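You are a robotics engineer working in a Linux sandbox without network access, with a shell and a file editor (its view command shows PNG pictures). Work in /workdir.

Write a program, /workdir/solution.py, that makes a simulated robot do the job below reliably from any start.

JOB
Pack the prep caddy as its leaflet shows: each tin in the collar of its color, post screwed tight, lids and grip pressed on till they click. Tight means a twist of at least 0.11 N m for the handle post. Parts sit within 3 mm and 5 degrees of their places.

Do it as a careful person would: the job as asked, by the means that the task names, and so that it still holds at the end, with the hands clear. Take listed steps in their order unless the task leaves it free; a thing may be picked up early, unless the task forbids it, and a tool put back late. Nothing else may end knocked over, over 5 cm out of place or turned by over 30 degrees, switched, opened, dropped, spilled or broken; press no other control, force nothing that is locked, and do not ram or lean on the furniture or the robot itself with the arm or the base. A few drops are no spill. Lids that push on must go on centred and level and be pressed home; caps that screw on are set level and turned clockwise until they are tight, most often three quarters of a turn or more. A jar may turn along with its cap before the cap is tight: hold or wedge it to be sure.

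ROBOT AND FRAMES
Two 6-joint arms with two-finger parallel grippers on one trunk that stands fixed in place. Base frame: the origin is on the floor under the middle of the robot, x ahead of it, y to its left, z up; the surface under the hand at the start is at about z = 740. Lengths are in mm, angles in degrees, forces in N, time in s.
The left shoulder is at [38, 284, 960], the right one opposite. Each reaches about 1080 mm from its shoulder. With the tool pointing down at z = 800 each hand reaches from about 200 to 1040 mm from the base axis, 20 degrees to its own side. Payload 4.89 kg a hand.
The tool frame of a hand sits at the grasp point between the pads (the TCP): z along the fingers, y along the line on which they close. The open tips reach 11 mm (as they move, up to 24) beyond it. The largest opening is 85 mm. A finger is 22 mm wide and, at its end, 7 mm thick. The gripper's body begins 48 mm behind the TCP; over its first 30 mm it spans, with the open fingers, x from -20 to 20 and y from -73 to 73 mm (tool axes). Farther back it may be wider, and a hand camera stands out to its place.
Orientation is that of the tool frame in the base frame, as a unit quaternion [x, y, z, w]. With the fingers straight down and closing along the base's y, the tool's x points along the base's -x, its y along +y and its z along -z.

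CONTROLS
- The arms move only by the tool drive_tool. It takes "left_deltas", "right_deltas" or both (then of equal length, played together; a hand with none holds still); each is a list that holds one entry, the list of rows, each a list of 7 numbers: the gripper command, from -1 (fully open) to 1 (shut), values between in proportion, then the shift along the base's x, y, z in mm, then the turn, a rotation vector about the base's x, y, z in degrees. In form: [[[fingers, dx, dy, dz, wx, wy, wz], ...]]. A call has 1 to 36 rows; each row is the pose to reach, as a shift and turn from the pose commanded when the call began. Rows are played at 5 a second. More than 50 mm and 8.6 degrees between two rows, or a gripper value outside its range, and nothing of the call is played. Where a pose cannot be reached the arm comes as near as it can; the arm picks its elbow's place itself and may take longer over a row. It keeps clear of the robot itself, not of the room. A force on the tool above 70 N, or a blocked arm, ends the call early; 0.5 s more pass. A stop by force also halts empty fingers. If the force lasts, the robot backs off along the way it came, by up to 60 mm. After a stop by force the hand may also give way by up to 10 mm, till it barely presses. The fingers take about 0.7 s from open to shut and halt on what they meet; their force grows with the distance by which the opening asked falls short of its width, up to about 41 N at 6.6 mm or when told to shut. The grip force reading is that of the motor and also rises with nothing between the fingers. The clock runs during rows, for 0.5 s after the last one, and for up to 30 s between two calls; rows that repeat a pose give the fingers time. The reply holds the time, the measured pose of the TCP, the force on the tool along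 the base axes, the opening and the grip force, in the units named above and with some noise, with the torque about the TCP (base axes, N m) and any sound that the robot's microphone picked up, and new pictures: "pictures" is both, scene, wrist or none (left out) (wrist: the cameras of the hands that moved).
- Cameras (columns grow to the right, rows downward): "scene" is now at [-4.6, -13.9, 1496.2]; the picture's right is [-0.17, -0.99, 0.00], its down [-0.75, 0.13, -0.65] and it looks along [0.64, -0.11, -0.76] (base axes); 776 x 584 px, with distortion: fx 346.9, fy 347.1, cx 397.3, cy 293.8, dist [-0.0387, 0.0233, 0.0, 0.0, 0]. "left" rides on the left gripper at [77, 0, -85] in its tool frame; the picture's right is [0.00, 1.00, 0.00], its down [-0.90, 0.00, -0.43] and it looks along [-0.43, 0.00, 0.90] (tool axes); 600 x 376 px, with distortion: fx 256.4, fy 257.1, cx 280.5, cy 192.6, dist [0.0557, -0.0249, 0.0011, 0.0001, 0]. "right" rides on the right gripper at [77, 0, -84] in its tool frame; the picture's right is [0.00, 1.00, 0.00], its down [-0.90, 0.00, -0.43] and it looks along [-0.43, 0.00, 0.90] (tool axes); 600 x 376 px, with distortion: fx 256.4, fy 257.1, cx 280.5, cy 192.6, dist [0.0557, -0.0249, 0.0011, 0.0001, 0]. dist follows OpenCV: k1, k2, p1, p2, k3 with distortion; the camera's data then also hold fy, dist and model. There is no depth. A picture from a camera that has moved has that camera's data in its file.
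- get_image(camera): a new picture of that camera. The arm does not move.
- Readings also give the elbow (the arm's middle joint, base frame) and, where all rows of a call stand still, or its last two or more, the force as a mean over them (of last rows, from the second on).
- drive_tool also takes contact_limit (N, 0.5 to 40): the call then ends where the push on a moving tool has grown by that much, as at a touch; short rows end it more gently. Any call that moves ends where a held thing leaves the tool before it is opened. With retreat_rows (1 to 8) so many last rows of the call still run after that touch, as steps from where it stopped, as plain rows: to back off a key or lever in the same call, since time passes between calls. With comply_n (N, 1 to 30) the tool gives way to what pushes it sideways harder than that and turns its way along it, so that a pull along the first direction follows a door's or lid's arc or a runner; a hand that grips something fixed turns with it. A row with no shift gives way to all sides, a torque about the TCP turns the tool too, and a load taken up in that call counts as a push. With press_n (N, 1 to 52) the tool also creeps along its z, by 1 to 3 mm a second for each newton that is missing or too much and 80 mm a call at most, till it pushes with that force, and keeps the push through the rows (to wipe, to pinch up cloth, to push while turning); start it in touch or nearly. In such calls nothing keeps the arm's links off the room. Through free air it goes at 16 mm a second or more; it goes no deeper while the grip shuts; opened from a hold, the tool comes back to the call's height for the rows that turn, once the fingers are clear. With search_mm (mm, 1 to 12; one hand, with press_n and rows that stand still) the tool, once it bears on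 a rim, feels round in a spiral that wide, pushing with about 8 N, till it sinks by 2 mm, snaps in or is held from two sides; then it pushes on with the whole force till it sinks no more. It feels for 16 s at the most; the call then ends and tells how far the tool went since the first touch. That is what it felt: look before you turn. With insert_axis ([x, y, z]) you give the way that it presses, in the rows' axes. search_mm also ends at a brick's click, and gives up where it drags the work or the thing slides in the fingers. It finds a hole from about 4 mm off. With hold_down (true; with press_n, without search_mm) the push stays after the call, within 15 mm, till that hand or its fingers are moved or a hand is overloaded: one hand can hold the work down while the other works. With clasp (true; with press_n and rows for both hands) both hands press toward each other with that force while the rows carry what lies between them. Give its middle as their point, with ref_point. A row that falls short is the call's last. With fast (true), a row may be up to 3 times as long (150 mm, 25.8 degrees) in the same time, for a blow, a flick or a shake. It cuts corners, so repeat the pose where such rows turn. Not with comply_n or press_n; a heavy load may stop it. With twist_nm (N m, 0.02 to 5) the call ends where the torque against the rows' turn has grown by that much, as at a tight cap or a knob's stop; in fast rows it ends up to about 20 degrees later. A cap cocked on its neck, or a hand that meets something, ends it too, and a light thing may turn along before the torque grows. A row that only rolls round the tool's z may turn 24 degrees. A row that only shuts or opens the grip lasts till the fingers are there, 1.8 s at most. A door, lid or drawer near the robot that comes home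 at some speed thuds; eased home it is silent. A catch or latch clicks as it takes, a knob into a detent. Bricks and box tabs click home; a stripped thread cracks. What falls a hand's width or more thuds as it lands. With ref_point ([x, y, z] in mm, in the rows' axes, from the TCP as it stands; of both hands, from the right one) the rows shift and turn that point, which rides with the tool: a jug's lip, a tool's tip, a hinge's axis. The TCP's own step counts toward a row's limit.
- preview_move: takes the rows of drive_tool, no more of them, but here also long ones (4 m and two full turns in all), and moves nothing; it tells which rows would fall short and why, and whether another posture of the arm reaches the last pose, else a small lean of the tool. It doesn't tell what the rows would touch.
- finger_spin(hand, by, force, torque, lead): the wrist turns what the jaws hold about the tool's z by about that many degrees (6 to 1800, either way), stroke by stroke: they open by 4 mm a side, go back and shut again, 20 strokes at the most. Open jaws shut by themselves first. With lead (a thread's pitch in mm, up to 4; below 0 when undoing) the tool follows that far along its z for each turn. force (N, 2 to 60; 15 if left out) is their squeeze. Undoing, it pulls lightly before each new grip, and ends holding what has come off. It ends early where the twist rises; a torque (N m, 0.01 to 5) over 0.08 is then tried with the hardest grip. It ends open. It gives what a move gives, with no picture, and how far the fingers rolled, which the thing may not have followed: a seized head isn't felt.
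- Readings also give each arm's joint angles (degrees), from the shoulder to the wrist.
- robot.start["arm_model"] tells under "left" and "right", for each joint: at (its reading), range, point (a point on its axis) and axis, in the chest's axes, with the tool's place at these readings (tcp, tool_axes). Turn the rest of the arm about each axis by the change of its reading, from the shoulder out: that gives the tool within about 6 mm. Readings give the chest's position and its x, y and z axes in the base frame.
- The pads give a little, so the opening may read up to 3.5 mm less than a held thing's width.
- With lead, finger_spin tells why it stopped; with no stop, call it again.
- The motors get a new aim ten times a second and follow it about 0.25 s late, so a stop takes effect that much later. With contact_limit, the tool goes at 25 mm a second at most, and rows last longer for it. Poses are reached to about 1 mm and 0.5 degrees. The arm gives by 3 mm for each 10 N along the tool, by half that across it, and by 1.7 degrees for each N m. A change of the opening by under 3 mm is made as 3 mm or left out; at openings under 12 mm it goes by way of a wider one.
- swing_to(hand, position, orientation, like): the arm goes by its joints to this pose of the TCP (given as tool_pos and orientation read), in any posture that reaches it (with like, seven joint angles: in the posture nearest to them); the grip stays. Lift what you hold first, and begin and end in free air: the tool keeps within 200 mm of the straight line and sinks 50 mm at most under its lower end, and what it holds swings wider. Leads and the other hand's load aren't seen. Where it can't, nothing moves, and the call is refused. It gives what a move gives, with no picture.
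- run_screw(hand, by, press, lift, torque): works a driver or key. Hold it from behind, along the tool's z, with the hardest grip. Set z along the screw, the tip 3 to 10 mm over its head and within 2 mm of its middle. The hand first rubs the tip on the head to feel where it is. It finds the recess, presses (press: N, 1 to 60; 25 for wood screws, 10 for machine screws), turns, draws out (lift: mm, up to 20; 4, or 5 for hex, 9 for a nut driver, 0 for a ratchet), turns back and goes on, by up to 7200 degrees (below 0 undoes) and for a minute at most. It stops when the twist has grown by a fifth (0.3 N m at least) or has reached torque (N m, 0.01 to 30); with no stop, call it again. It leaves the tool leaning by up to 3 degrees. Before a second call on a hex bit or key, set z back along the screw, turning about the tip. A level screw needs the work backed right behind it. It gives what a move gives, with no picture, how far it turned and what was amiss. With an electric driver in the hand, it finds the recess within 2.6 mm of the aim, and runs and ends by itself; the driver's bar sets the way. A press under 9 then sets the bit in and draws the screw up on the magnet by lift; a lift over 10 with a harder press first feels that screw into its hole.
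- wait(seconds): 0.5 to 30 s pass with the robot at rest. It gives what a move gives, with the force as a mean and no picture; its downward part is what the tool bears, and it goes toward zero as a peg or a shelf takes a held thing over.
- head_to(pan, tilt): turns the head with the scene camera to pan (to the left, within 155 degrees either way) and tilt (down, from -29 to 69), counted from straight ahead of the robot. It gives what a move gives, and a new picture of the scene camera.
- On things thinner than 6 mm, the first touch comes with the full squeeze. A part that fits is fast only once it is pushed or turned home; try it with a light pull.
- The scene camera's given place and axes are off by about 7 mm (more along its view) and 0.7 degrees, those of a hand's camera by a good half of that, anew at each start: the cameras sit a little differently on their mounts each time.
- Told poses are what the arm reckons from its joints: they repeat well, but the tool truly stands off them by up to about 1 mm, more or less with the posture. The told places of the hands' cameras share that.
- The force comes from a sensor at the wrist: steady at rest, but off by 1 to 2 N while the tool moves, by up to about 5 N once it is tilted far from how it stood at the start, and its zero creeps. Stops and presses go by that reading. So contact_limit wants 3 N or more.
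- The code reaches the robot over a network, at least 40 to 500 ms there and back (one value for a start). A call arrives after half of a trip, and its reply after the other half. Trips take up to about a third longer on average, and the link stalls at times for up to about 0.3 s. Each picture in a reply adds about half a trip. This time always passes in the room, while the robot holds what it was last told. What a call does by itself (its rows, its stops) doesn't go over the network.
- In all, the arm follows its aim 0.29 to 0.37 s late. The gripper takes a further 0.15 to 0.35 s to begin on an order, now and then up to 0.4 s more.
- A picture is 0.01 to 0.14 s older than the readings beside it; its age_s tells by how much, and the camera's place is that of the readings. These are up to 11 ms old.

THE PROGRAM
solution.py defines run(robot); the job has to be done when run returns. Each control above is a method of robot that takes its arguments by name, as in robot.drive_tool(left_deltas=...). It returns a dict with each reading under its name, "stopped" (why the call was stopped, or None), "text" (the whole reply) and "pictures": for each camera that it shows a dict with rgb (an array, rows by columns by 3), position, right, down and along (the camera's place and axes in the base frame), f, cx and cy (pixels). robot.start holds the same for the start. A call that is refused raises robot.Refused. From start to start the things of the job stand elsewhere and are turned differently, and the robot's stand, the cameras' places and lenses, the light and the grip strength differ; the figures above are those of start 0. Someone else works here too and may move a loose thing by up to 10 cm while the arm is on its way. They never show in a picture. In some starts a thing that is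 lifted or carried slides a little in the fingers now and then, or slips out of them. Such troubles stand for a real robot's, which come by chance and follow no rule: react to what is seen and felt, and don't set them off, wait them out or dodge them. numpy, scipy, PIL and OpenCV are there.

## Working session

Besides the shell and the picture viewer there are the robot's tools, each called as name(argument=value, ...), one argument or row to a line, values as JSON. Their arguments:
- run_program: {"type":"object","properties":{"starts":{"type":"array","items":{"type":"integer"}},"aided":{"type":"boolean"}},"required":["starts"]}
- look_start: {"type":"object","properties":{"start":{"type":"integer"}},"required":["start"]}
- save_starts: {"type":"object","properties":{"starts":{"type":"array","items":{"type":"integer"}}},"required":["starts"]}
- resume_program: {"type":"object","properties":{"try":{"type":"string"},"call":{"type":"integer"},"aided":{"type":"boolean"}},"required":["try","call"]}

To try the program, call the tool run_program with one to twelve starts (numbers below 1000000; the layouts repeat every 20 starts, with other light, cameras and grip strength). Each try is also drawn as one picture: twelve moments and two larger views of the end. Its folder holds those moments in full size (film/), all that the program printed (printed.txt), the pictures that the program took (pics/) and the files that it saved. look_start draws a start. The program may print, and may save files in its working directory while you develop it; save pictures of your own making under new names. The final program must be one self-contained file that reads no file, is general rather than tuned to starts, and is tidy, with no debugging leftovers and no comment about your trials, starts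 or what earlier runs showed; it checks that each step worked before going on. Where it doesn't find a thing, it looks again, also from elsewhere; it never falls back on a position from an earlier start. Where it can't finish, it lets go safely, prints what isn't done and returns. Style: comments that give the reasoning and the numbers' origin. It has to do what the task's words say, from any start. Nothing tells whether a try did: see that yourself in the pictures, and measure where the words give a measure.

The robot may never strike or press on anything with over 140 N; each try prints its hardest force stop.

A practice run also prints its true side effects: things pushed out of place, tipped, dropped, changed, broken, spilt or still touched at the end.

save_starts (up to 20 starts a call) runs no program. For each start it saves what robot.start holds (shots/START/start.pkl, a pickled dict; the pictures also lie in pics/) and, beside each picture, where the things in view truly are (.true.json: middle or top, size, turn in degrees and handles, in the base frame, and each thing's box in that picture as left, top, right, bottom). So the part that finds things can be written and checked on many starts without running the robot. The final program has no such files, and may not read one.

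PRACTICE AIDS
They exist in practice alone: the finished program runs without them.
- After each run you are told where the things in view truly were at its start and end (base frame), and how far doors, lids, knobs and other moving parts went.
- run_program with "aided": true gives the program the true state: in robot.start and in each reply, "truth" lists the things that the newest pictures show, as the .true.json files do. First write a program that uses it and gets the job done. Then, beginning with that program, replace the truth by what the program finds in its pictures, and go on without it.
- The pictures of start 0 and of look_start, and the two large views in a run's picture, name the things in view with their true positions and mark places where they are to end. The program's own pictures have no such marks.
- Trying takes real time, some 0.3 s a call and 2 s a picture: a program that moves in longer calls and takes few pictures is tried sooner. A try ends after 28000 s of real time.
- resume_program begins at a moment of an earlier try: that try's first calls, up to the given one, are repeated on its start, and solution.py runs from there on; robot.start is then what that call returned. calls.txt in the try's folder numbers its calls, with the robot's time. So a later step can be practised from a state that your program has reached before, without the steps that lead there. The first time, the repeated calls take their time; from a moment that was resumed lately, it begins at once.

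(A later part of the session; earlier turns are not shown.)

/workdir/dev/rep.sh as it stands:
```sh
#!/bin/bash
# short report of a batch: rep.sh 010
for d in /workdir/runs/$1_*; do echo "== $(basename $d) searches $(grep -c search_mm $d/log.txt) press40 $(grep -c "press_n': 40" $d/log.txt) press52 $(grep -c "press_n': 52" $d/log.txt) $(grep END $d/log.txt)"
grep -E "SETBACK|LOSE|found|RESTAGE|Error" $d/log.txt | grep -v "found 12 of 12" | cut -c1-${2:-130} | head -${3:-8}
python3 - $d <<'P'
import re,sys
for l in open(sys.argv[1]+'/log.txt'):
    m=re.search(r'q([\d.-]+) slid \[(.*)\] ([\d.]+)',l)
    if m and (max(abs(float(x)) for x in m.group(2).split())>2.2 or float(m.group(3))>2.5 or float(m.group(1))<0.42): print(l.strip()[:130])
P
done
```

```bash
cd /workdir; dev/rep.sh 010 120 12; grep -m2 "out of reach, appr" runs/010_start41/log.txt | cut -c1-330
```

```text
== 010_start41 searches 1 press40 0 press52 0 [370 870s] END cpu 49 pics 94
[67 156s]   SETBACK a move ended early: out of reach ['insert', 'hover', 'travel', 'move']
[69 162s]   SETBACK a move ended early: out of reach ['set_down', 'hover', 'travel', 'move']
[71 165s]   SETBACK a move ended early: out of reach ['set_down', 'hover', 'travel', 'move']
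[83 180s]   LOSE yellow tin[523.9 105.1 763. ] t0.0@0 q0.54
[83 180s]   SETBACK the yellow tin is no longer where it was ['pack', 'advance', 'inspect', 'update']
[91 199s] found 1 of 1 in 3 yellow tin[508.7 105.6 763. ] t0.0@-32 q0.64
[96 207s]   LOSE yellow tin[508.5 105.3 763. ] t0.0@-24 q0.61
[96 207s]   SETBACK the yellow tin is no longer where it was ['pack', 'advance', 'pick', 'update']
[104 227s] found 1 of 1 in 3 yellow tin[501.2 187.4 763. ] t0.0@14 q0.62
[314 635s]   SETBACK it slipped out of the fingers ['travel', 'move', 'play', 'take']
[322 653s] found 1 of 1 in 3 post[ 808.5 -156.1  806.5] t0.0@166 q0.71
[65 151s]   load yellow tin[687.7  68.4 806.8] t17.4@-180 q0.54 slid [14.8  0.2 10.2] 17.5 gap 48.0
[73 167s]   load yellow tin[534.8 105.6 775.8] t7.0@9 q0.59 slid [-13.3   0.5   8.3] 6.9 gap 48.0
[75 169s]   load yellow tin[522.3 105.  793.7] t10.0@-180 q0.69 slid [ 2.4  0.1 -4.8] 10.2 gap 48.0
[179 375s]   load red tin[780.1 -33.5 812. ] t1.3@-54 q0.78 slid [-3.4 -0.   5.1] 1.2 gap 47.2
== 010_start43 searches 0 press40 0 press52 0 [320 788s] END cpu 37 pics 83
[147 333s]   LOSE lid[ 520.5 -199.5  758. ] t0.0@-174 q0.51
[147 333s]   SETBACK the lid is no longer where it was ['pack', 'advance', 'pick', 'update']
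[155 353s] found 1 of 1 in 3 lid[ 568.8 -264.6  758. ] t0.0@-165 q0.53
[189 420s]   load lid[ 601.6 -107.4  840.3] t0.8@-60 q0.71 slid [-0.1 -0.2 -6.5] 0.8 gap 53.7
== 010_start44 searches 0 press40 0 press52 0 [312 727s] END cpu 36 pics 79
[106 221s]   LOSE purple tin[636.  395.3 775. ] t0.0@26 q0.61
[106 221s]   SETBACK the purple tin is no longer where it was ['pack', 'advance', 'pick', 'update']
[114 240s] found 1 of 1 in 3 purple tin[707.7 354.1 775. ] t0.0@-149 q0.76
== 010_start46 searches 1 press40 0 press52 0 [304 741s] END cpu 33 pics 76
== 010_start47 searches 1 press40 0 press52 0 [438 1122s] END cpu 55 pics 112
[123 282s]   plan left lean0 yaw-1 gap 70.0 cost 53 RESTAGE purple tin[421.  262.3 764. ] t90.0@-120 q0.52
[131 303s]   SETBACK it slipped out of the fingers ['travel', 'move', 'play', 'take']
[139 322s] found 1 of 1 in 3 purple tin[418.6 256.  764. ] t90.0@-121 q0.63
[145 342s]   plan left lean45 yaw59 gap 70.0 cost 42 RESTAGE purple tin[421.  242.3 763. ] t0.0@0 q0.63
[168 396s]   SETBACK it slipped out of the fingers ['travel', 'move', 'play', 'take']
[176 416s] found 1 of 1 in 3 purple tin[417.3 153.3 764. ] t90.0@-179 q0.55
[182 435s]   plan left lean0 yaw0 gap 70.0 cost 53 RESTAGE purple tin[421.  142.3 764. ] t90.0@-120 q0.54
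[201 483s]   plan left lean45 yaw60 gap 70.0 cost 42 RESTAGE purple tin[421.  142.3 763. ] t0.0@0 q0.65
[209 505s]   SETBACK it slipped out of the fingers ['travel', 'move', 'play', 'take']
[217 524s] found 1 of 1 in 3 purple tin[315.7 209.2 764. ] t90.0@-128 q0.57
[224 548s]   plan left lean0 yaw51 gap 70.0 cost 55 RESTAGE purple tin[401.  182.3 764. ] t90.0@-120 q0.58
[243 598s]   plan left lean45 yaw59 gap 70.0 cost 42 RESTAGE purple tin[421.  162.3 763. ] t0.0@0 q0.59
[252 624s]   load purple tin[424.4 162.5 785.9] t6.7@-173 q0.80 slid [-3.8 -0.1 -0.8] 6.6 gap 47.9
[269 658s]   load purple tin[554.7   3.  816.7] t0.4@169 q0.83 slid [ 2.9 -0.6  0.2] 0.4 gap 47.6
== 010_start48 searches 2 press40 0 press52 0 [303 720s] END cpu 35 pics 74
== 010_start49 searches 0 press40 0 press52 0 [340 768s] END cpu 37 pics 86
[126 261s]   plan left lean0 yaw-6 gap 70.0 cost 56 RESTAGE white tin[681.7 255.  776. ] t90.0@120 q0.49
[145 305s]   plan left lean53 yaw-60 gap 70.0 cost 42 RESTAGE white tin[661.7 235.  775. ] t0.0@0 q0.51
[135 283s]   load white tin[681.3 255.5 800.7] t89.3@120 q0.35 slid [-0.2 -0.2  0.2] 0.7 gap 47.3
== 010_start50 searches 0 press40 5 press52 5 [309 652s] END cpu 33 pics 77
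[74 167s]   LOSE purple tin[625.1 335.5 775. ] t0.0@40 q0.52
[74 167s]   SETBACK the purple tin is no longer where it was ['pack', 'advance', 'pick', 'update']
[82 186s] found 1 of 1 in 3 purple tin[542.  283.5 775. ] t0.0@133 q0.65
[207 430s]   SETBACK it slipped out of the fingers ['travel', 'move', 'play', 'take']
[229 475s]   SETBACK the lid didn't go home ['run', 'pack', 'advance', 'finish']
[249 522s]   SETBACK the lid didn't go home ['run', 'pack', 'advance', 'finish']
[268 563s]   SETBACK the lid didn't go home ['run', 'pack', 'advance', 'finish']
[287 603s]   SETBACK the lid didn't go home ['run', 'pack', 'advance', 'finish']
[306 644s]   SETBACK the lid didn't go home ['run', 'pack', 'advance', 'finish']
== 010_start51 searches 0 press40 0 press52 0 [332 736s] END cpu 37 pics 82
[122 246s]   plan left lean0 yaw4 gap 70.0 cost 53 RESTAGE white tin[421.2 272.8 764. ] t90.0@-120 q0.52
[141 287s]   plan left lean46 yaw60 gap 70.0 cost 42 RESTAGE white tin[421.2 252.8 763. ] t0.0@0 q0.56
== 010_start52 searches 1 press40 0 press52 0 [323 813s] END cpu 39 pics 81
[126 295s]   plan left lean45 yaw90 gap 70.0 cost 43 RESTAGE white tin[802.7 303.4 775. ] t0.0@0 q0.50
```

```bash
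cd /workdir && ls && ls dev && wc -l dev/p*.py && cat dev/build.sh
```

```text
bak
dev
pics
runs
shots
solution.py
start0
t1.py
build.sh
cal004.pkl
cal_r.npy
cals.pkl
core.py
data.py
debug.py
e1.py
e2.py
e3.py
e4.py
ed.py
lib0.py
m2.py
meas.py
mont.py
p1_base.py
p2_view.py
p3_fit.py
p4_find.py
p5_arm.py
p6_plan.py
p7_look.py
p8_job.py
rep.sh
t.py
tcal.py
tcol.py
tdim.py
tfind.py
tplan.py
   89 dev/p1_base.py
  126 dev/p2_view.py
  352 dev/p3_fit.py
  255 dev/p4_find.py
  221 dev/p5_arm.py
  277 dev/p6_plan.py
  173 dev/p7_look.py
  228 dev/p8_job.py
 1721 total
#!/bin/bash
cd /workdir; cat dev/p[1-8]_*.py > dev/core.py
if [ "$1" = final ]; then cp dev/core.py solution.py; else cat dev/core.py dev/debug.py $1 > solution.py; fi
python -m pyflakes dev/core.py 2>/dev/null; python -c "import ast;ast.parse(open('solution.py').read())"
```

```bash
cd /workdir && cat dev/p1_base.py dev/p2_view.py dev/p3_fit.py
```

```text
"""Pack the prep caddy in the order of its leaflet: tins, lids, post, grip.

Every part is round, so a pose is a middle point and an axis. Poses come from
fitting the parts' outlines to the edges in the hand cameras' pictures, once
these cameras have been calibrated on the caddy's collars. A part is looked at
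again just before it is gripped, measured in the fingers just before it is
fitted, and checked where it sits. Units: mm, degrees, N.
"""
from copy import copy
from dataclasses import dataclass, replace
from functools import cached_property
from itertools import product

import cv2
import numpy as np
from scipy.ndimage import gaussian_filter, gaussian_filter1d, maximum_filter
from scipy.spatial.transform import Rotation

# ---------------------------------------------------------------- geometry

UP = np.array([0.0, 0.0, 1.0])
FINGERS_DOWN = np.diag([-1.0, 1.0, -1.0])
FULL_GAP = 85.0

# The table's height is given with the job. All other sizes are those of the
# kit, as measured in calibrated close-ups.
TABLE_Z = 740.0
BOARD_Z = TABLE_Z + 12.0
BOARD_HALF = np.array([140.0, 370.0])
PLATE_Z = BOARD_Z + 16.0
PLATE_RADIUS = 114.0
COLLAR_HEIGHT = 12.0
COLLAR_INNER, COLLAR_OUTER = 24.9, 28.4
COLLAR_CIRCLE = 66.0
STUD_HEIGHT = 14.0
# The collars, counter-clockwise from above, as the leaflet draws them.
COLOURS = ("purple", "green", "red", "white", "yellow")


def unit(v):
    v = np.asarray(v, float)
    return v / np.maximum(np.linalg.norm(v, axis=-1, keepdims=True), 1e-9)


def turn(vector):
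    return Rotation.from_rotvec(np.asarray(vector, float), degrees=True).as_matrix()


def turn_vector(matrix):
    return Rotation.from_matrix(matrix).as_rotvec(degrees=True)


def angle_between(a, b):
    return float(np.degrees(np.arccos(np.clip(unit(a) @ unit(b), -1.0, 1.0))))


def heading(degrees):
    """Level unit vector(s) at these angles from the base's x."""
    a = np.radians(degrees)
    return np.stack([np.cos(a), np.sin(a), np.zeros_like(a)], -1)


def across(axis):
    """Two unit vectors that make a right-handed frame with the axis."""
    first = unit(np.cross([0.0, 1.0, 0.0] if abs(axis[1]) < 0.9 else UP, axis))
    return first, np.cross(axis, first)


def swing(a, b):
    """The shortest rotation that takes direction a to direction b."""
    pivot = np.cross(a, b)
    if np.linalg.norm(pivot) < 1e-6:
        pivot = across(a)[0]
    return turn(unit(pivot) * angle_between(a, b))


def downward(yaw=0.0, pitch=0.0):
    """Tool axes with the fingers down, tipped ahead by pitch, turned by yaw."""
    return turn([0, 0, yaw]) @ turn([0, -pitch, 0]) @ FINGERS_DOWN


def at_height(point, z):
    return np.array([point[0], point[1], z], float)


def level_distance(a, b):
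    return float(np.hypot(a[0] - b[0], a[1] - b[1]))


# ---------------------------------------------------------------- pictures

# Tones are log brightness (halved, as shading changes it too), log red/green and
# log blue/green. Exposure and colour cast only add constants to these.
TONE_MIX = np.array([[1 / 6, 1, 0], [1 / 6, -1, -1], [1 / 6, 0, 1]], np.float32)
# Change of tone per pixel. Wood grain and sensor noise stay well below this.
WEAK_EDGE = 0.035


def doubled(normals):
    """Directions at twice their angle, so that opposite ones become the same."""
    x, y = normals[..., 0], normals[..., 1]
    return np.stack([x * x - y * y, 2 * x * y], -1)


def edge_grain(tones):
    """The doubled direction of each pixel's edge; its length nears 1 on a clear one."""
    slope = np.stack([cv2.Scharr(tones, -1, *way, scale=1 / 32) for way in ((1, 0), (0, 1))], -1)
    return doubled(slope).sum(2) / ((slope ** 2).sum((2, 3)) + WEAK_EDGE ** 2)[..., None]


def tip_reach(gap):
    """How far the tips reach beyond the TCP: they swing on 57 mm links, from 11 mm open."""
    return min(float(np.sqrt(57.15 ** 2 - (gap / 2 - 4.9) ** 2)) - 31.8, 24.5)


def hand_blocks(gap):
    """Corners, in tool axes, of blocks that stand for pads, knuckles and palm."""
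    half, tip = gap / 2, tip_reach(gap)
    pad = [(11, half, tip), (11, half + 7, tip), (11, half, tip - 38), (11, half + 11, tip - 38)]
    knuckle = [(14, half + 4, tip - 38), (14, half + 30, tip - 40), (20, half + 2, tip - 52),
               (20, 15, -70), (20, 73, -70)]
    palm = [(20, y, z) for y in (-40, 40) for z in (-48, -70)]
    return [np.array([(sx * x, sy * y, z) for x, y, z in block for sx in (-1, 1)], float)
            for block in (pad, knuckle, palm) for sy in (-1, 1)]


class Camera:
    """What is learnt about a camera: its true seat and its colour cast."""

    def __init__(self):
        self.seat = np.zeros(6)   # shift and turn from the told pose, own axes
        self.cast = np.zeros(2)


class View:
    """One picture with its geometry and the maps that the searches use."""

    def __init__(self, picture, camera, tool=None):
        self.camera = camera
        self.tool = tool          # (TCP, axes, finger gap) for a hand camera
        self.rgb = np.asarray(picture["rgb"])
        self.told_position = np.asarray(picture["position"], float)
        self.told_axes = np.column_stack([picture[k] for k in ("right", "down", "along")])
        self.focal = np.array([picture["f"], picture.get("fy", picture["f"])])
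        self.centre = np.array([picture["cx"], picture["cy"]])
        self.dist = np.asarray(picture.get("dist", np.zeros(5)), float)
        # The offset keeps the noise of near-black pixels out of the ratios.
        self.smooth = cv2.GaussianBlur(self.rgb.astype(np.float32), (0, 0), 0.7) + 12
        self.tones = np.log(self.smooth) @ TONE_MIX
        self.grain = edge_grain(self.tones)
        self.clear = np.pad(np.ones(np.subtract(self.rgb.shape[:2], 8), np.uint8), 4)
        if tool:
            position, axes, gap = tool
            for corners in hand_blocks(gap):
                self.blank(self.clear, position + corners @ axes.T)

    def blank(self, mask, corners):
        """Take the area that a convex body covers out of a mask of the picture."""
        outline = cv2.convexHull(np.clip(self.project(corners), -3000, 3000).astype(np.int32))
        cv2.fillConvexPoly(mask, outline, 0)
        cv2.polylines(mask, [outline], True, 0, 5)

    @cached_property
    def coarse_grain(self):
        """Blurred edges and the clear area, for poses that are only roughly right."""
        clear = self.clear.astype(np.float32)[..., None]
        return cv2.GaussianBlur(np.dstack([self.grain * clear, clear]), (0, 0), 1.5)

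    @cached_property
    def speckle(self):
        """Edges of mixed directions: near 0 on all but the diced food."""
        edges = cv2.GaussianBlur(np.linalg.norm(self.grain, axis=2), (0, 0), 3)
        return edges - np.linalg.norm(cv2.GaussianBlur(self.grain, (0, 0), 3), axis=2)

    @cached_property
    def neutral(self):
        return np.r_[np.median(self.tones[..., 0][self.clear > 0]), self.camera.cast]

    @property
    def position(self):
        return self.told_position + self.told_axes @ self.camera.seat[:3]

    def project(self, points):
        q = (points - self.position) @ (self.told_axes @ turn(self.camera.seat[3:]))
        depth = np.maximum(q[..., 2], 1.0)
        x, y = q[..., 0] / depth, q[..., 1] / depth
        k1, k2, p1, p2, k3 = self.dist
        # Beyond the picture's corners the lens polynomial would fold back.
        r2 = np.minimum(x * x + y * y, 2.5)
        gain = 1 + r2 * (k1 + r2 * (k2 + r2 * k3))
        xc, yc = np.clip(x, -2, 2), np.clip(y, -2, 2)
        bent = np.stack([x * gain + 2 * p1 * xc * yc + p2 * (r2 + 2 * xc * xc),
                         y * gain + 2 * p2 * xc * yc + p1 * (r2 + 2 * yc * yc)], -1)
        return bent * self.focal + self.centre

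    def shows(self, pixels):
        return sample(self.clear, pixels, cv2.INTER_NEAREST) > 0


def sample(image, pixels, method=cv2.INTER_LINEAR):
    """The image's values at a list or a grid of pixel places."""
    grid = np.clip(pixels, -9999, 9999).astype(np.float32)
    if grid.size == 0:
        return np.zeros(grid.shape[:-1] + image.shape[2:], image.dtype)
    values = cv2.remap(image, grid.reshape(len(grid), -1, 2), None, method,
                       borderMode=cv2.BORDER_REPLICATE)
    return values.reshape(grid.shape[:-1] + image.shape[2:])


def level_grid(middle, half_x, half_y, step):
    x, y = np.meshgrid(np.arange(-half_x, half_x + 1, step),
                       np.arange(-half_y, half_y + 1, step), indexing="ij")
    return np.stack([x, y, np.zeros_like(x)], -1) + np.asarray(middle, float)


# ---------------------------------------------------------------- the parts

@dataclass(frozen=True)
class Kind:
    """The shape of a round part. Heights count from its foot."""
    name: str
    radius: float
    height: float
    hull: tuple          # cylinders (radius, from, to) that fill it
    rings: tuple         # circles (radius, height) that show as edges
    walls: tuple         # cylinders whose two sides show as edges
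    coat: tuple          # circles on which the part has its colour
    dome: tuple = ()     # profile (radius, height) of a rounded head


TIN = Kind("tin", 24.0, 46.0, hull=((23.9, 0.5, 46),),
           rings=((23.2, 46), (24.05, 33.8), (24.1, 16.1), (23.8, 0.7)),
           walls=((23.9, 0, 46),), coat=((8, 46), (16, 46), (24, 21), (24, 29)))
LID = Kind("lid", 27.0, 12.0, hull=((26.7, 0, 12),),
           rings=((20.3, 12), (26.8, 11.8), (26.7, 0)), walls=((26.7, 0, 12),),
           coat=((7, 12), (14, 12), (7, 0)))
POST = Kind("post", 11.3, 109.0, hull=((11.2, 0, 97.6), (4.4, 97.6, 109)),
            rings=((4.2, 108.9), (11.2, 97.6), (11.35, 16.1), (11.2, 0.1)),
            walls=((11.2, 0, 49), (11.2, 49, 97), (4.7, 98, 109)),
            coat=((11.2, 30), (11.2, 55), (11.2, 80)))
GRIP = Kind("grip", 19.0, 35.0, hull=((12.2, 0, 17), (18.5, 17, 32)),
            rings=((12.2, 0.1),), walls=((12.2, 0, 12),), coat=((9, 34), (19, 24), (12.2, 6)),
            dome=((12.5, 11.5), (16, 15), (18.5, 19), (19, 22), (19, 26), (18.2, 29.3),
                  (15.5, 32), (10, 34), (0, 35)))

SAMPLES = 48             # points on each curve of an outline
AROUND = np.linspace(0, 2 * np.pi, SAMPLES, endpoint=False)[:, None]


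def spokes(axis):
    first, second = across(axis)
    return np.cos(AROUND) * first + np.sin(AROUND) * second


def hidden(points, eye, cylinders):
    """Which points have one of the cylinders between them and the eye."""
    covered = np.zeros(points.shape[:-1], bool)
    ray = eye - points
    # Shrunk a little, so that a surface doesn't hide the points that lie on it.
    skin = 0.3
    for foot, axis, radius, length in cylinders:
        height, rise = (points - foot) @ axis, ray @ axis + 1e-9
        out = points - foot - height[..., None] * axis
        run = ray - rise[..., None] * axis
        a, b = (run * run).sum(-1) + 1e-9, (out * run).sum(-1)
        square = b * b - a * ((out * out).sum(-1) - (radius - skin) ** 2)
        root = np.sqrt(np.maximum(square, 0))
        ends = np.stack([skin - height, length - skin - height]) / rise
        enter = np.maximum(np.maximum((-b - root) / a, ends.min(0)), 0)
        leave = np.minimum(np.minimum((-b + root) / a, ends.max(0)), 1)
        covered |= (square > 0) & (enter < leave)
    return covered


def resting_height(kind, axis):
    """Height of a part's middle over what its lowest point rests on."""
    return kind.height / 2 * abs(axis[2]) + kind.radius * np.hypot(axis[0], axis[1])


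@dataclass(eq=False)
class Part:
    kind: Kind
    colour: str
    centre: np.ndarray
    axis: np.ndarray
    quality: float = 0.0

    def __str__(self):
        return f"{self.colour} tin" if self.kind is TIN else self.kind.name

    @property
    def foot(self):
        return self.centre - self.axis * self.kind.height / 2

    @property
    def tilt(self):
        return angle_between(self.axis, UP)

    @property
    def floor(self):
        return self.centre[2] - resting_height(self.kind, self.axis)

    def posed(self, centre, axis):
        return Part(self.kind, self.colour, np.array(centre, float), unit(axis), self.quality)

    def nudged(self, step):
        return self.posed(self.centre + step[:3], turn(step[3:]) @ self.axis)

    def cylinders(self):
        return [(self.foot + low * self.axis, self.axis, radius, high - low)
                for radius, low, high in self.kind.hull]

    def outline(self, eye):
        """Points and tangents of the edges, curve by curve, and which face the eye."""
        foot, axis, out = self.foot, self.axis, spokes(self.axis)
        points = [foot + height * axis + radius * out for radius, height in self.kind.rings]
        tangents = [np.cross(axis, out)] * len(points)
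        to_eye = eye - foot - ((eye - foot) @ axis) * axis
        for radius, low, high in self.kind.walls:
            near = min(radius / np.linalg.norm(to_eye), 1.0)
            for side in (-1, 1):
                edge = near * unit(to_eye) + side * np.sqrt(1 - near ** 2) * np.cross(
                    axis, unit(to_eye))
                points.append(foot + radius * edge + np.linspace(low, high, SAMPLES)[:, None] * axis)
                tangents.append(np.tile(axis, (SAMPLES, 1)))
        facing = list(~hidden(np.array(points), eye, self.cylinders()))
        if self.kind.dome:
            # A convex head's outline: its farthest point in each direction that
            # is square to the line of sight.
            profile = np.array(self.kind.dome)
            sight = eye - (foot + profile[:, 1].mean() * axis)
            normal = spokes(unit(sight)) + sight * self.kind.radius / (sight @ sight)
            radial = normal - (normal @ axis)[:, None] * axis
            reach = np.c_[np.linalg.norm(radial, axis=1), normal @ axis] @ profile.T
            blend = np.exp(5 * (reach - reach.max(1, keepdims=True)))
            radius, height = (blend @ profile / blend.sum(1, keepdims=True)).T
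            points.append(foot + radius[:, None] * unit(radial) + height[:, None] * axis)
            tangents.append(unit(np.cross(sight, normal)))
            facing.append(np.ones(SAMPLES, bool))
        return np.array(points), np.array(tangents), np.array(facing)


def colour_of(kind, collar):
    return {TIN: collar, LID: "glass"}.get(kind, "brown")


@dataclass(eq=False)
class Caddy:
    """The caddy with what has been fitted to it, as one body."""
    centre: np.ndarray       # middle of the plate's top
    yaw: float               # direction of the purple collar
    quality: float = 0.0
    fitted: tuple = ()       # the steps done: (kind, colour of the collar, if any)

    def collar(self, colour):
        return self.centre + COLLAR_CIRCLE * heading(self.yaw + 72.0 * COLOURS.index(colour))

    def seat(self, kind, collar):
        """A part as it sits when it is home; lid and grip overlap what bears them."""
        base = self.collar(collar) if collar else self.centre
        rise = {TIN: 0.0, LID: TIN.height - 9.0, POST: 0.0, GRIP: POST.height - 11.0}[kind]
        return Part(kind, colour_of(kind, collar), base + (rise + kind.height / 2) * UP, UP)

    def parts(self):
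        return [self.seat(*step) for step in self.fitted]

    def nudged(self, step):
        return replace(self, centre=self.centre + step[:3], yaw=self.yaw + step[5])

    def cylinders(self):
        return [(at_height(self.centre, BOARD_Z), UP, PLATE_RADIUS, PLATE_Z - BOARD_Z),
                (self.centre, UP, 4.0, STUD_HEIGHT),
                *((self.collar(c), UP, COLLAR_OUTER, COLLAR_HEIGHT) for c in COLOURS),
                *cylinders_of(self.parts())]

    def outline(self, eye):
        """Where collars meet wood in the picture, the plate's far rim, and the parts."""
        top = COLLAR_HEIGHT * UP
        rings = [(self.centre - UP, PLATE_RADIUS - 0.3, -1)]
        for colour in COLOURS:
            foot = self.collar(colour)
            rings += [(foot + top, COLLAR_OUTER, -1), (foot, COLLAR_OUTER, 1),
                      (foot + top, COLLAR_INNER, 1), (foot, COLLAR_INNER, -1)]
        out = spokes(UP)
        points = np.array([middle + radius * out for middle, radius, _ in rings])
        sides = np.array([side for _, _, side in rings])[:, None]
        facing = sides * (unit(eye - points) * out).sum(-1) > 0.05
        curves = [(points, np.broadcast_to(np.cross(UP, out), points.shape),
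                   facing & ~hidden(points, eye, cylinders_of(self.parts())))]
        for points, tangents, facing in (part.outline(eye) for part in self.parts()):
            curves.append((points, tangents, facing & ~hidden(points, eye, self.cylinders())))
        return tuple(map(np.concatenate, zip(*curves)))


def cylinders_of(things):
    return [cylinder for thing in things for cylinder in thing.cylinders()]


# ---------------------------------------------------------------- fitting outlines

def trace(view, thing, others):
    """An outline in a picture: points, pixels, normals and the length each stands for."""
    points, tangents, facing = thing.outline(view.position)
    pixels = view.project(points)
    normals = unit(view.project(points + 0.1 * tangents) - pixels)[..., ::-1] * [1, -1]
    seen = facing & view.shows(pixels) & ~hidden(points, view.position, cylinders_of(others))
    length = np.minimum(np.linalg.norm(np.gradient(pixels, axis=1), axis=-1), 6.0)
    return points, pixels, normals, length * seen


def match_edges(view, thing, others, reach):
    """The picture's edge beside each outline point, within reach pixels.

    Returns the points, how far each one's pixel crosses its edge per mm that
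    it moves, the distance to the edge and a weight.
    """
    points, pixels, normals, length = trace(view, thing, others)
    offsets = np.arange(-reach - 1, reach + 1.01, 0.5)
    profile = sample(view.smooth, pixels[:, :, None] + offsets[:, None] * normals[:, :, None])
    # Tones without the logarithm, which would draw each edge toward its dark side.
    profile = profile / profile.mean(2, keepdims=True) @ TONE_MIX
    # Averaging along the curve keeps long edges and wipes out the diced food's.
    profile = gaussian_filter1d(profile, 1.0, axis=1, mode="nearest")
    slope = np.linalg.norm(profile[:, :, 2:] - profile[:, :, :-2], axis=-1)
    before, peak, after = slope[..., :-2], slope[..., 1:-1], slope[..., 2:]
    offsets = offsets[2:-2]
    strength = peak ** 2 / (peak ** 2 + WEAK_EDGE ** 2) * ((peak >= before) & (peak > after))
    best = (strength * peak ** 0.3 * np.exp(-0.7 * (offsets / reach) ** 2)).argmax(-1)[..., None]
    before, peak, after, strength = (np.take_along_axis(a, best, -1)[..., 0]
                                     for a in (before, peak, after, strength))
    distance = offsets[best[..., 0]] + 0.25 * (before - after) / np.minimum(
        before - 2 * peak + after, -1e-6)
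    weight = length * strength
    used = (weight > 0) & (strength > 0.15)
    points, pixels, normals = points[used], pixels[used], normals[used]
    rate = np.stack([((view.project(points + e) - pixels) * normals).sum(-1)
                     for e in np.eye(3)], -1)
    return points, rate, distance[used], weight[used]


def rigid_rows(points, rate, pivot):
    """Pixels per mm of shift and per degree of turn about the pivot."""
    return np.hstack([rate, np.radians(np.cross(points - pivot, rate))])


def solve_step(rows, distance, weight, reach, stiffness, so_far):
    """Least squares that lets stray edges go and is tied to the expected pose."""
    step = np.zeros(rows.shape[1])
    for scale in (reach, reach / 2, reach / 3, reach / 4):
        # Errors go together along an edge: 10 pixels count as one measurement.
        w = weight / 10 / (1 + ((distance - rows @ step) / scale) ** 2) ** 2
        step = np.linalg.solve(rows.T @ (rows * w[:, None]) + stiffness,
                               rows.T @ (w * distance) - stiffness @ so_far)
    return step


def leeway(shift, tilt, axes=np.eye(3)):
    """The tie to the expected pose, from how far it may be off along some axes."""
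    frame = np.kron(np.eye(2), axes)
    spread = np.r_[np.broadcast_to(shift, 3), np.broadcast_to(tilt, 3)].astype(float)
    return frame @ np.diag(spread ** -2) @ frame.T


def agreement(views, thing, others=()):
    """How well edges run along the outline: near 0 by chance, 1 at best."""
    total = seen = 0.0
    for view in views:
        _, pixels, normals, length = trace(view, thing, others)
        total += (length * (sample(view.grain, pixels) * doubled(normals)).sum(-1)).sum()
        seen += length.sum()
    # The constant keeps a scrap of outline from passing for a whole one.
    return float(total / (seen + 30))


def fit(views, thing, stiffness, others=(), reaches=(5, 4, 3, 2, 2)):
    """The thing moved so that its outline lies on the edges in all the views."""
    so_far = np.zeros(6)
    for reach in reaches if views else ():
        matches = [match_edges(view, thing, others, reach) for view in views]
        points, rate, distance, weight = map(np.concatenate, zip(*matches))
        step = solve_step(rigid_rows(points, rate, thing.centre), distance, weight, reach,
                          stiffness, so_far)
        thing, so_far = thing.nudged(step), so_far + step
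    thing.quality = agreement(views, thing, others)
    return thing


def best_of(things):
    return max(things, key=lambda thing: thing.quality, default=None)


# ---------------------------------------------------------------- finding the caddy

# Which way each collar's colour lies from the plate's wood, in the two ratios.
COLLAR_HUES = unit([(0.15, 1.0), (-1.0, 0.0), (1.0, 0.1), (-0.7, 0.7), (0.0, -1.0)])


def collar_maps(view, grid, step):
    """For each colour, how much each grid point looks like its collar's middle."""
    span = np.arange(-40, 41, step)
    radius = np.hypot(*np.meshgrid(span, span))
    ring = (abs(radius - 26.5) < 3.5).astype(np.float32)
    beside = ((abs(radius - 26.5) > 7) & (abs(radius - 26.5) < 13)).astype(np.float32)
    pixels = view.project(grid)
    contrast = cv2.filter2D(sample(view.tones[..., 1:], pixels), -1,
                            ring / ring.sum() - beside / beside.sum())
    contrast *= view.shows(pixels)[..., None]
    off_hue = abs(contrast @ (COLLAR_HUES[:, ::-1] * [1, -1]).T)
    return np.moveaxis(np.maximum(contrast @ COLLAR_HUES.T - 0.5 * off_hue, 0), -1, 0)


def spot_caddy(view, near=None):
    """The best ring of five collars in a picture, on the table or near a guess."""
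    step = 2.5
    middle, half = (near.centre, (140, 140)) if near else ((700, 0), (400, 500))
    grid = level_grid(at_height(middle, PLATE_Z + COLLAR_HEIGHT / 2), *half, step)
    # Roots, so that five fair matches outweigh one strong one.
    maps = [np.sqrt(maximum_filter(m, 3)) for m in collar_maps(view, grid, step)]
    found = []
    for yaw in np.arange(0.0, 360.0, 4.0):
        shifts = np.round(heading(yaw + 72.0 * np.arange(5)) * COLLAR_CIRCLE / step)
        total = sum(np.roll(m, -s[:2].astype(int), (0, 1)) for m, s in zip(maps, shifts)) / 5
        peak = np.unravel_index(total.argmax(), total.shape)
        found.append(Caddy(at_height(grid[peak], PLATE_Z), yaw, float(total[peak])))
    return best_of(found)


PLATE_TONES = (0.13, -0.09)     # the plate's wood, as a camera without a cast sees it
CADDY_LEEWAY = leeway((20, 20, 0.01), (0.001, 0.001, 10))


def calibrate(views, caddy):
    """Find a hand camera's seat together with the caddy's place.

    Views with the hand turned and tipped tell the two apart: the seat's error
    turns with the hand, the caddy's doesn't.
    """
    camera = views[0].camera
    stiffness = np.zeros((12, 12))
    stiffness[:6, :6] = CADDY_LEEWAY
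    stiffness[6:, 6:] = leeway(5, 0.6)
    camera.seat = np.zeros(6)
    # The seat's error is worth many pixels close up. So each view first gets
    # its own rough caddy, and its edges are looked for around that.
    rough = [fit([view], spot_caddy(view, caddy), leeway(15, (0.001, 0.001, 3)),
                 reaches=(12, 9, 6, 4, 3)) for view in views]
    for reach in (30, 4, 3, 2, 2, 1.5):
        system = []
        for view, own in zip(views, rough):
            if reach > 4:
                points, rate, distance, weight = match_edges(view, own, (), 3)
                common = caddy.centre + (points - own.centre) @ turn([0, 0, own.yaw - caddy.yaw])
                points, distance = common, distance + ((points - common) * rate).sum(-1)
            else:
                points, rate, distance, weight = match_edges(view, caddy, (), reach)
            seat_rows = -rigid_rows(points, rate, view.position) @ np.kron(np.eye(2), view.told_axes)
            system.append((np.hstack([rigid_rows(points, rate, caddy.centre), seat_rows]),
                           distance, weight))
        step = solve_step(*map(np.concatenate, zip(*system)), reach, stiffness,
                          np.r_[np.zeros(6), camera.seat])
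        caddy, camera.seat = caddy.nudged(step[:6]), camera.seat + step[6:]
    plate = sample(views[0].tones, views[0].project(caddy.centre + 25 * spokes(UP)))
    camera.cast = np.median(plate[:, 1:], axis=0) - PLATE_TONES
    caddy.quality = min(agreement([view], caddy) for view in views)
    return caddy
```

```bash
cd /workdir && cat dev/p4_find.py
```

```text
# ---------------------------------------------------------------- finding parts

def ramp(value, none, full):
    return np.clip((value - none) / (full - none), 0, 1)


def likeness(view, colour, pixels):
    """How much the pixels have a part's colour, 0 to 1.

    The limits lie between the part's tones and the wood's (red 0.05 to 0.25,
    blue -0.5 to -0.05).
    """
    light, red, blue = np.moveaxis(sample(view.tones, pixels) - view.neutral, -1, 0)
    if colour == "purple":
        return ramp(blue, 0.12, 0.22) * ramp(red, -0.03, 0.04)
    if colour == "green":
        return ramp(red, -0.1, -0.2) * ramp(blue, 0.06, -0.02)
    if colour == "red":
        return ramp(red, 0.28, 0.42) * ramp(blue, 0.2, 0.12) * ramp(blue, -0.8, -0.55)
    if colour == "yellow":
        band = ramp(blue, -0.55, -0.75) * ramp(red, -0.03, 0.05) * ramp(red, 0.5, 0.38)
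        garlic = ramp(blue, -0.1, -0.18) * ramp(abs(red - 0.04), 0.13, 0.07)
        return np.maximum(band, garlic * ramp(sample(view.speckle, pixels), 0.1, 0.2))
    if colour == "brown":
        dark = ramp(light, -0.15, -0.3) * ramp(blue, -0.6, -0.4)
        sheen = ramp(light, 0.02, -0.08) * ramp(blue, -0.07, -0.01)
        return (np.maximum(dark, sheen) * ramp(abs(red - 0.17), 0.18, 0.13)
                * ramp(blue, 0.2, 0.12))
    grey = ramp(abs(blue - 0.04), 0.15, 0.1) * ramp(red, 0.07, 0.02)
    if colour == "white":
        return grey * ramp(red, -0.1, -0.06) * ramp(light, -0.2, 0.0)
    if colour == "glass":
        return grey * ramp(red, -0.22, -0.16) * ramp(light, 0.0, 0.12)
    return grey


def resemblance(views, part, others=()):
    """The outline's agreement, marked down for a wrong colour or a wrong end."""
    out = spokes(part.axis)[::2]
    coat = np.vstack([part.foot + h * part.axis + r * out for r, h in part.kind.coat])
    ends = np.array([part.foot + h * part.axis + 11 * out for h in (0, part.kind.height)])
    blockers = cylinders_of([part, *others])
    colour, food = [], []
    for view in views:
        pixels = view.project(coat)
        seen = view.shows(pixels) & ~hidden(coat, view.position, blockers)
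        colour += list(likeness(view, part.colour, pixels)[seen])
        facing = unit(view.position - part.centre) @ part.axis
        if part.kind is TIN and abs(facing) > 0.4:
            # A lying tin's outline is nearly the same both ways round; the food tells.
            end = ends[int(facing > 0)]
            pixels = view.project(end)
            seen = view.shows(pixels) & ~hidden(end, view.position, blockers)
            speckled = ramp(sample(view.speckle, pixels), 0.05, 0.13)[seen]
            food += list(speckled if facing > 0 else 1 - speckled)
    colour_share = np.sum(colour) / (len(colour) + 1)
    food_share = (np.sum(food) + 5) / (len(food) + 7)
    if part.kind is LID and part.tilt > 90:
        food_share = 0
    return (agreement(views, part, others) * (0.3 + 0.7 * ramp(colour_share, 0.1, 0.5))
            * (0.7 + 0.3 * food_share))


def sweep(views, thing, shifts, others=()):
    """The thing at the one of these shifts where its outline agrees best."""
    total, seen = np.zeros(len(shifts)), 60.0
    for view in views:
        points, _, normals, length = (a[:, ::2] for a in trace(view, thing, others))
        used = length > 0.3
        grain = sample(view.coarse_grain, view.project(points[used][:, None] + shifts))
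        total += np.einsum("psc,pc->s", grain[..., :2], doubled(normals[used]) * length[used, None])
        seen += length[used] @ grain[..., 2]
    score = total / seen
    thing = thing.nudged(np.r_[shifts[score.argmax()], 0, 0, 0])
    thing.quality = float(score.max())
    return thing


def resting_axes(kind):
    """The ways a part may rest: on an end, leaning on the board's edge, or lying."""
    axes = [UP, -UP]
    # The board is 12 mm thick, which leans a part by some 20 degrees.
    leans = {TIN: (21, 90), LID: (21, 159), POST: (90,), GRIP: (80,)}[kind]
    for lean in np.radians(leans):
        count = 36 if kind is POST else int(8 + 16 * np.sin(lean) ** 4)
        axes += list(np.sin(lean) * heading(np.arange(count) * 360 / count) + np.cos(lean) * UP)
    return axes


def nearest_views(views, point, count):
    showing = [v for v in views if v.shows(v.project(point + 15 * spokes(UP)[::8])).mean() > 0.6]
    return sorted(showing, key=lambda v: np.linalg.norm(v.position - point))[:count]


FLOORS = np.array([TABLE_Z, BOARD_Z, PLATE_Z, PLATE_Z + COLLAR_HEIGHT, PLATE_Z + TIN.height])


def settle(views, part, others):
    """A part's exact pose. Where it rests flat on something, that fixes height and lean."""
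    best = fit(views, part, leeway((6, 6, 2), 8), others, (6, 5, 4, 3, 2, 2))
    axis = unit(best.axis * ([0, 0, 1] if abs(best.axis[2]) > 0.7 else [1, 1, 0]))
    flat = best.posed(best.centre, axis)
    drop = min(flat.floor - FLOORS, key=abs)
    if angle_between(axis, best.axis) < 8 and abs(drop) < 5:
        flat = fit(views, flat.posed(flat.centre - drop * UP, axis),
                   leeway((4, 4, 0.1), (0.01, 0.01, 5)), others, (4, 3, 2))
        best = flat if flat.quality > best.quality - 0.07 else best
    best.quality = resemblance(views, best, others)
    return best


def locate(views, kind, colour, spot, floors, others):
    """The best pose of a part within about 20 mm of the spot."""
    views = nearest_views(views, spot, 4)
    others = [o for o in others if level_distance(o.centre, spot) < 200]
    shifts = level_grid([0, 0, 0], 21, 21, 3).reshape(-1, 3)
    shifts = shifts[np.linalg.norm(shifts, axis=1) < 22]
    guesses = [sweep(views, Part(kind, colour, at_height(spot, floor + resting_height(kind, axis)),
                                 axis), shifts, others)
               for axis in resting_axes(kind) for floor in floors] if views else []
    guesses = sorted(guesses, key=lambda part: -part.quality)[:5]
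    guesses += [part.posed(part.centre, -part.axis) for part in guesses[:1]]
    return best_of(settle(views, part, others) for part in guesses)


def unexplained(view, colour, scene):
    """The picture's area that doesn't show a known thing of this colour, or the leaflet."""
    alike = ("white", "glass") if colour in ("white", "glass") else (colour,)
    known = [part for part in scene.loose + scene.caddy.parts() if part.colour in alike]
    bodies = [foot + radius * spokes(axis) + np.array([[[0]], [[length]]]) * axis
              for foot, axis, radius, length in cylinders_of(known)]
    for collar in set(alike) & set(COLOURS):
        # A ring, as twelve convex pieces.
        ring = np.array([scene.caddy.collar(collar) + radius * spokes(UP) + rise * UP for
                         radius, rise in product((COLLAR_INNER, COLLAR_OUTER), (0, COLLAR_HEIGHT))])
        bodies += [np.roll(ring, i, axis=1)[:, :5] for i in range(0, SAMPLES, 4)]
    mask = view.clear.copy()
    for points in (*bodies, scene.leaflet.outline(view.position)[0]):
        view.blank(mask, points.reshape(-1, 3))
    return mask


def candidate_spots(views, wanted, middle, half, scene):
    """Kind, colour and place, wherever most views show a wanted part's colour."""
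    spots = []
    for kind, colour in dict.fromkeys(wanted):
        masks = [unexplained(view, colour, scene) for view in views]
        # At two heights: that of a part on the board, and of one on the caddy.
        grid = np.array([level_grid(at_height(middle, BOARD_Z + rise), *half, 4.0)
                         for rise in (20, 58)])
        total, seen = 0.0, 0.7
        for view, mask in zip(views, masks):
            pixels = view.project(np.vstack(grid))
            shown = sample(mask, pixels, cv2.INTER_NEAREST)
            total, seen = total + likeness(view, colour, pixels) * shown, seen + shown
        share = (total / seen).reshape(grid.shape[:-1])
        # Patches of a part's size count; wide ones, such as shadows and walls, don't.
        share = gaussian_filter(share, (0, 2.5, 2.5)) - 0.8 * gaussian_filter(share, (0, 9, 9))
        peaks = (share == maximum_filter(share, (1, 11, 11))) & (share > 0.1)
        peaks &= share > 0.9 * maximum_filter(share, 11)
        best = np.argsort(-share[peaks])[:wanted.count((kind, colour)) + 2]
        spots += [(kind, colour, spot) for spot in grid[peaks][best]]
    return spots


def in_plain_sight(view, part, others):
    """Near enough to tell, and hardly cut by the frame, a finger or another thing."""
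    seen = (trace(view, part, others)[3] > 0).sum() / part.outline(view.position)[2].sum()
    return seen > 0.85 and np.linalg.norm(view.position - part.centre) < 330


def sits(views, seat, others):
    """Whether a part is seen in its seat. Cocked on a rim, it would be 9 mm or more off."""
    seen = fit(views, seat, leeway((1.5, 1.5, 1), 0.3), others, (3, 2, 2))
    return (resemblance(views, seen, others) > THERE
            and np.linalg.norm(seen.centre - seat.centre) < 3)


# Outlines of real parts agree by 0.5 to 0.8. Chance ones reach 0.3 where a whole
# area is searched, and 0.1 at a given place.
FOUND, THERE, GONE = 0.38, 0.28, 0.15


def find_parts(views, wanted, middle, half, scene):
    """The wanted parts, a list of (kind, colour), that show in an area of the table."""
    candidates = []
    for kind, colour, spot in candidate_spots(views, wanted, middle, half, scene):
        on_caddy = level_distance(spot, scene.caddy.centre) < PLATE_RADIUS + 10
        candidates.append(locate(views, kind, colour, spot, FLOORS[1:] if on_caddy else FLOORS[:2],
                                 scene.things()))
    found, wanted = [], list(wanted)
    for part in sorted(filter(None, candidates), key=lambda part: -part.quality):
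        apart = all(np.linalg.norm(part.centre - o.centre) > 28 for o in found + scene.loose)
        if (part.quality > FOUND and apart and scene.bears(part)
                and (part.kind, part.colour) in wanted):
            wanted.remove((part.kind, part.colour))
            found.append(part)
    return found


@dataclass(eq=False)
class Panel:
    """A rectangle that shifts and turns on the table: the board's top or the leaflet."""
    shape: np.ndarray
    centre: np.ndarray
    yaw: float = 0.0
    quality: float = 0.0

    @property
    def corners(self):
        return self.centre + self.shape @ turn([0, 0, self.yaw]).T

    def local(self, points):
        return (points - self.centre) @ turn([0, 0, self.yaw])

    def nudged(self, step):
        return Panel(self.shape, self.centre + step[:3], self.yaw + step[5])

    def outline(self, eye):
        first = self.corners[:, None]
        side = np.roll(first, -1, axis=0) - first
        points = first + np.linspace(0, 1, SAMPLES)[:, None] * side
        return points, np.broadcast_to(unit(side), points.shape), points[..., 2] < eye[2] - 50


BOARD_SHAPE = np.array([(-1, -1, 0), (-1, 1, 0), (1, 1, 0), (1, -1, 0)]) * np.r_[BOARD_HALF, 0]
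# An A3 sheet that leans back by 27 degrees, from the middle of its foot.
LEAFLET_SHAPE = np.array([(0, -210, 0), (0, 210, 0), (135, 210, 265), (135, -210, 265)], float)


def find_board(views, caddy):
    shifts = level_grid([0, 0, 0], 105, 105, 3).reshape(-1, 3)
    guesses = [sweep(views, Panel(BOARD_SHAPE, at_height(caddy.centre, BOARD_Z), yaw), shifts)
               for yaw in (0.0, caddy.yaw)]
    return fit(views, best_of(guesses), CADDY_LEEWAY)


def find_leaflet(views, board):
    """The leaflet behind the board: grey paper inside its outline, wood outside."""
    inner = Panel(LEAFLET_SHAPE * [0.4, 0.975, 0.4] + [2.5, 0, 5], np.zeros(3))
    outer = Panel(LEAFLET_SHAPE * [0.4, 1.025, 0.4] - [5, 0, 0], np.zeros(3))
    rims = np.array([p.outline(UP)[0][[0, 1, 3], ::4].reshape(-1, 3) for p in (inner, outer)])
    places = level_grid(at_height(board.centre + [190, 0, 0], TABLE_Z), 70, 200, 5).reshape(-1, 3)
    guesses = []
    for yaw in (-6.0, -3.0, 0.0, 3.0, 6.0):
        score = 0.0
        for view in views:
            inside, outside = (view.project(places[:, None] + rim @ turn([0, 0, yaw]).T)
                               for rim in rims)
            step = likeness(view, "grey", inside) - likeness(view, "grey", outside)
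            score = score + (step * view.shows(inside) * view.shows(outside)).sum(1)
        guesses.append(Panel(LEAFLET_SHAPE, places[score.argmax()], yaw, score.max()))
    return fit(views, best_of(guesses), leeway((3, 3, 0.01), (0.001, 0.001, 2)))
```

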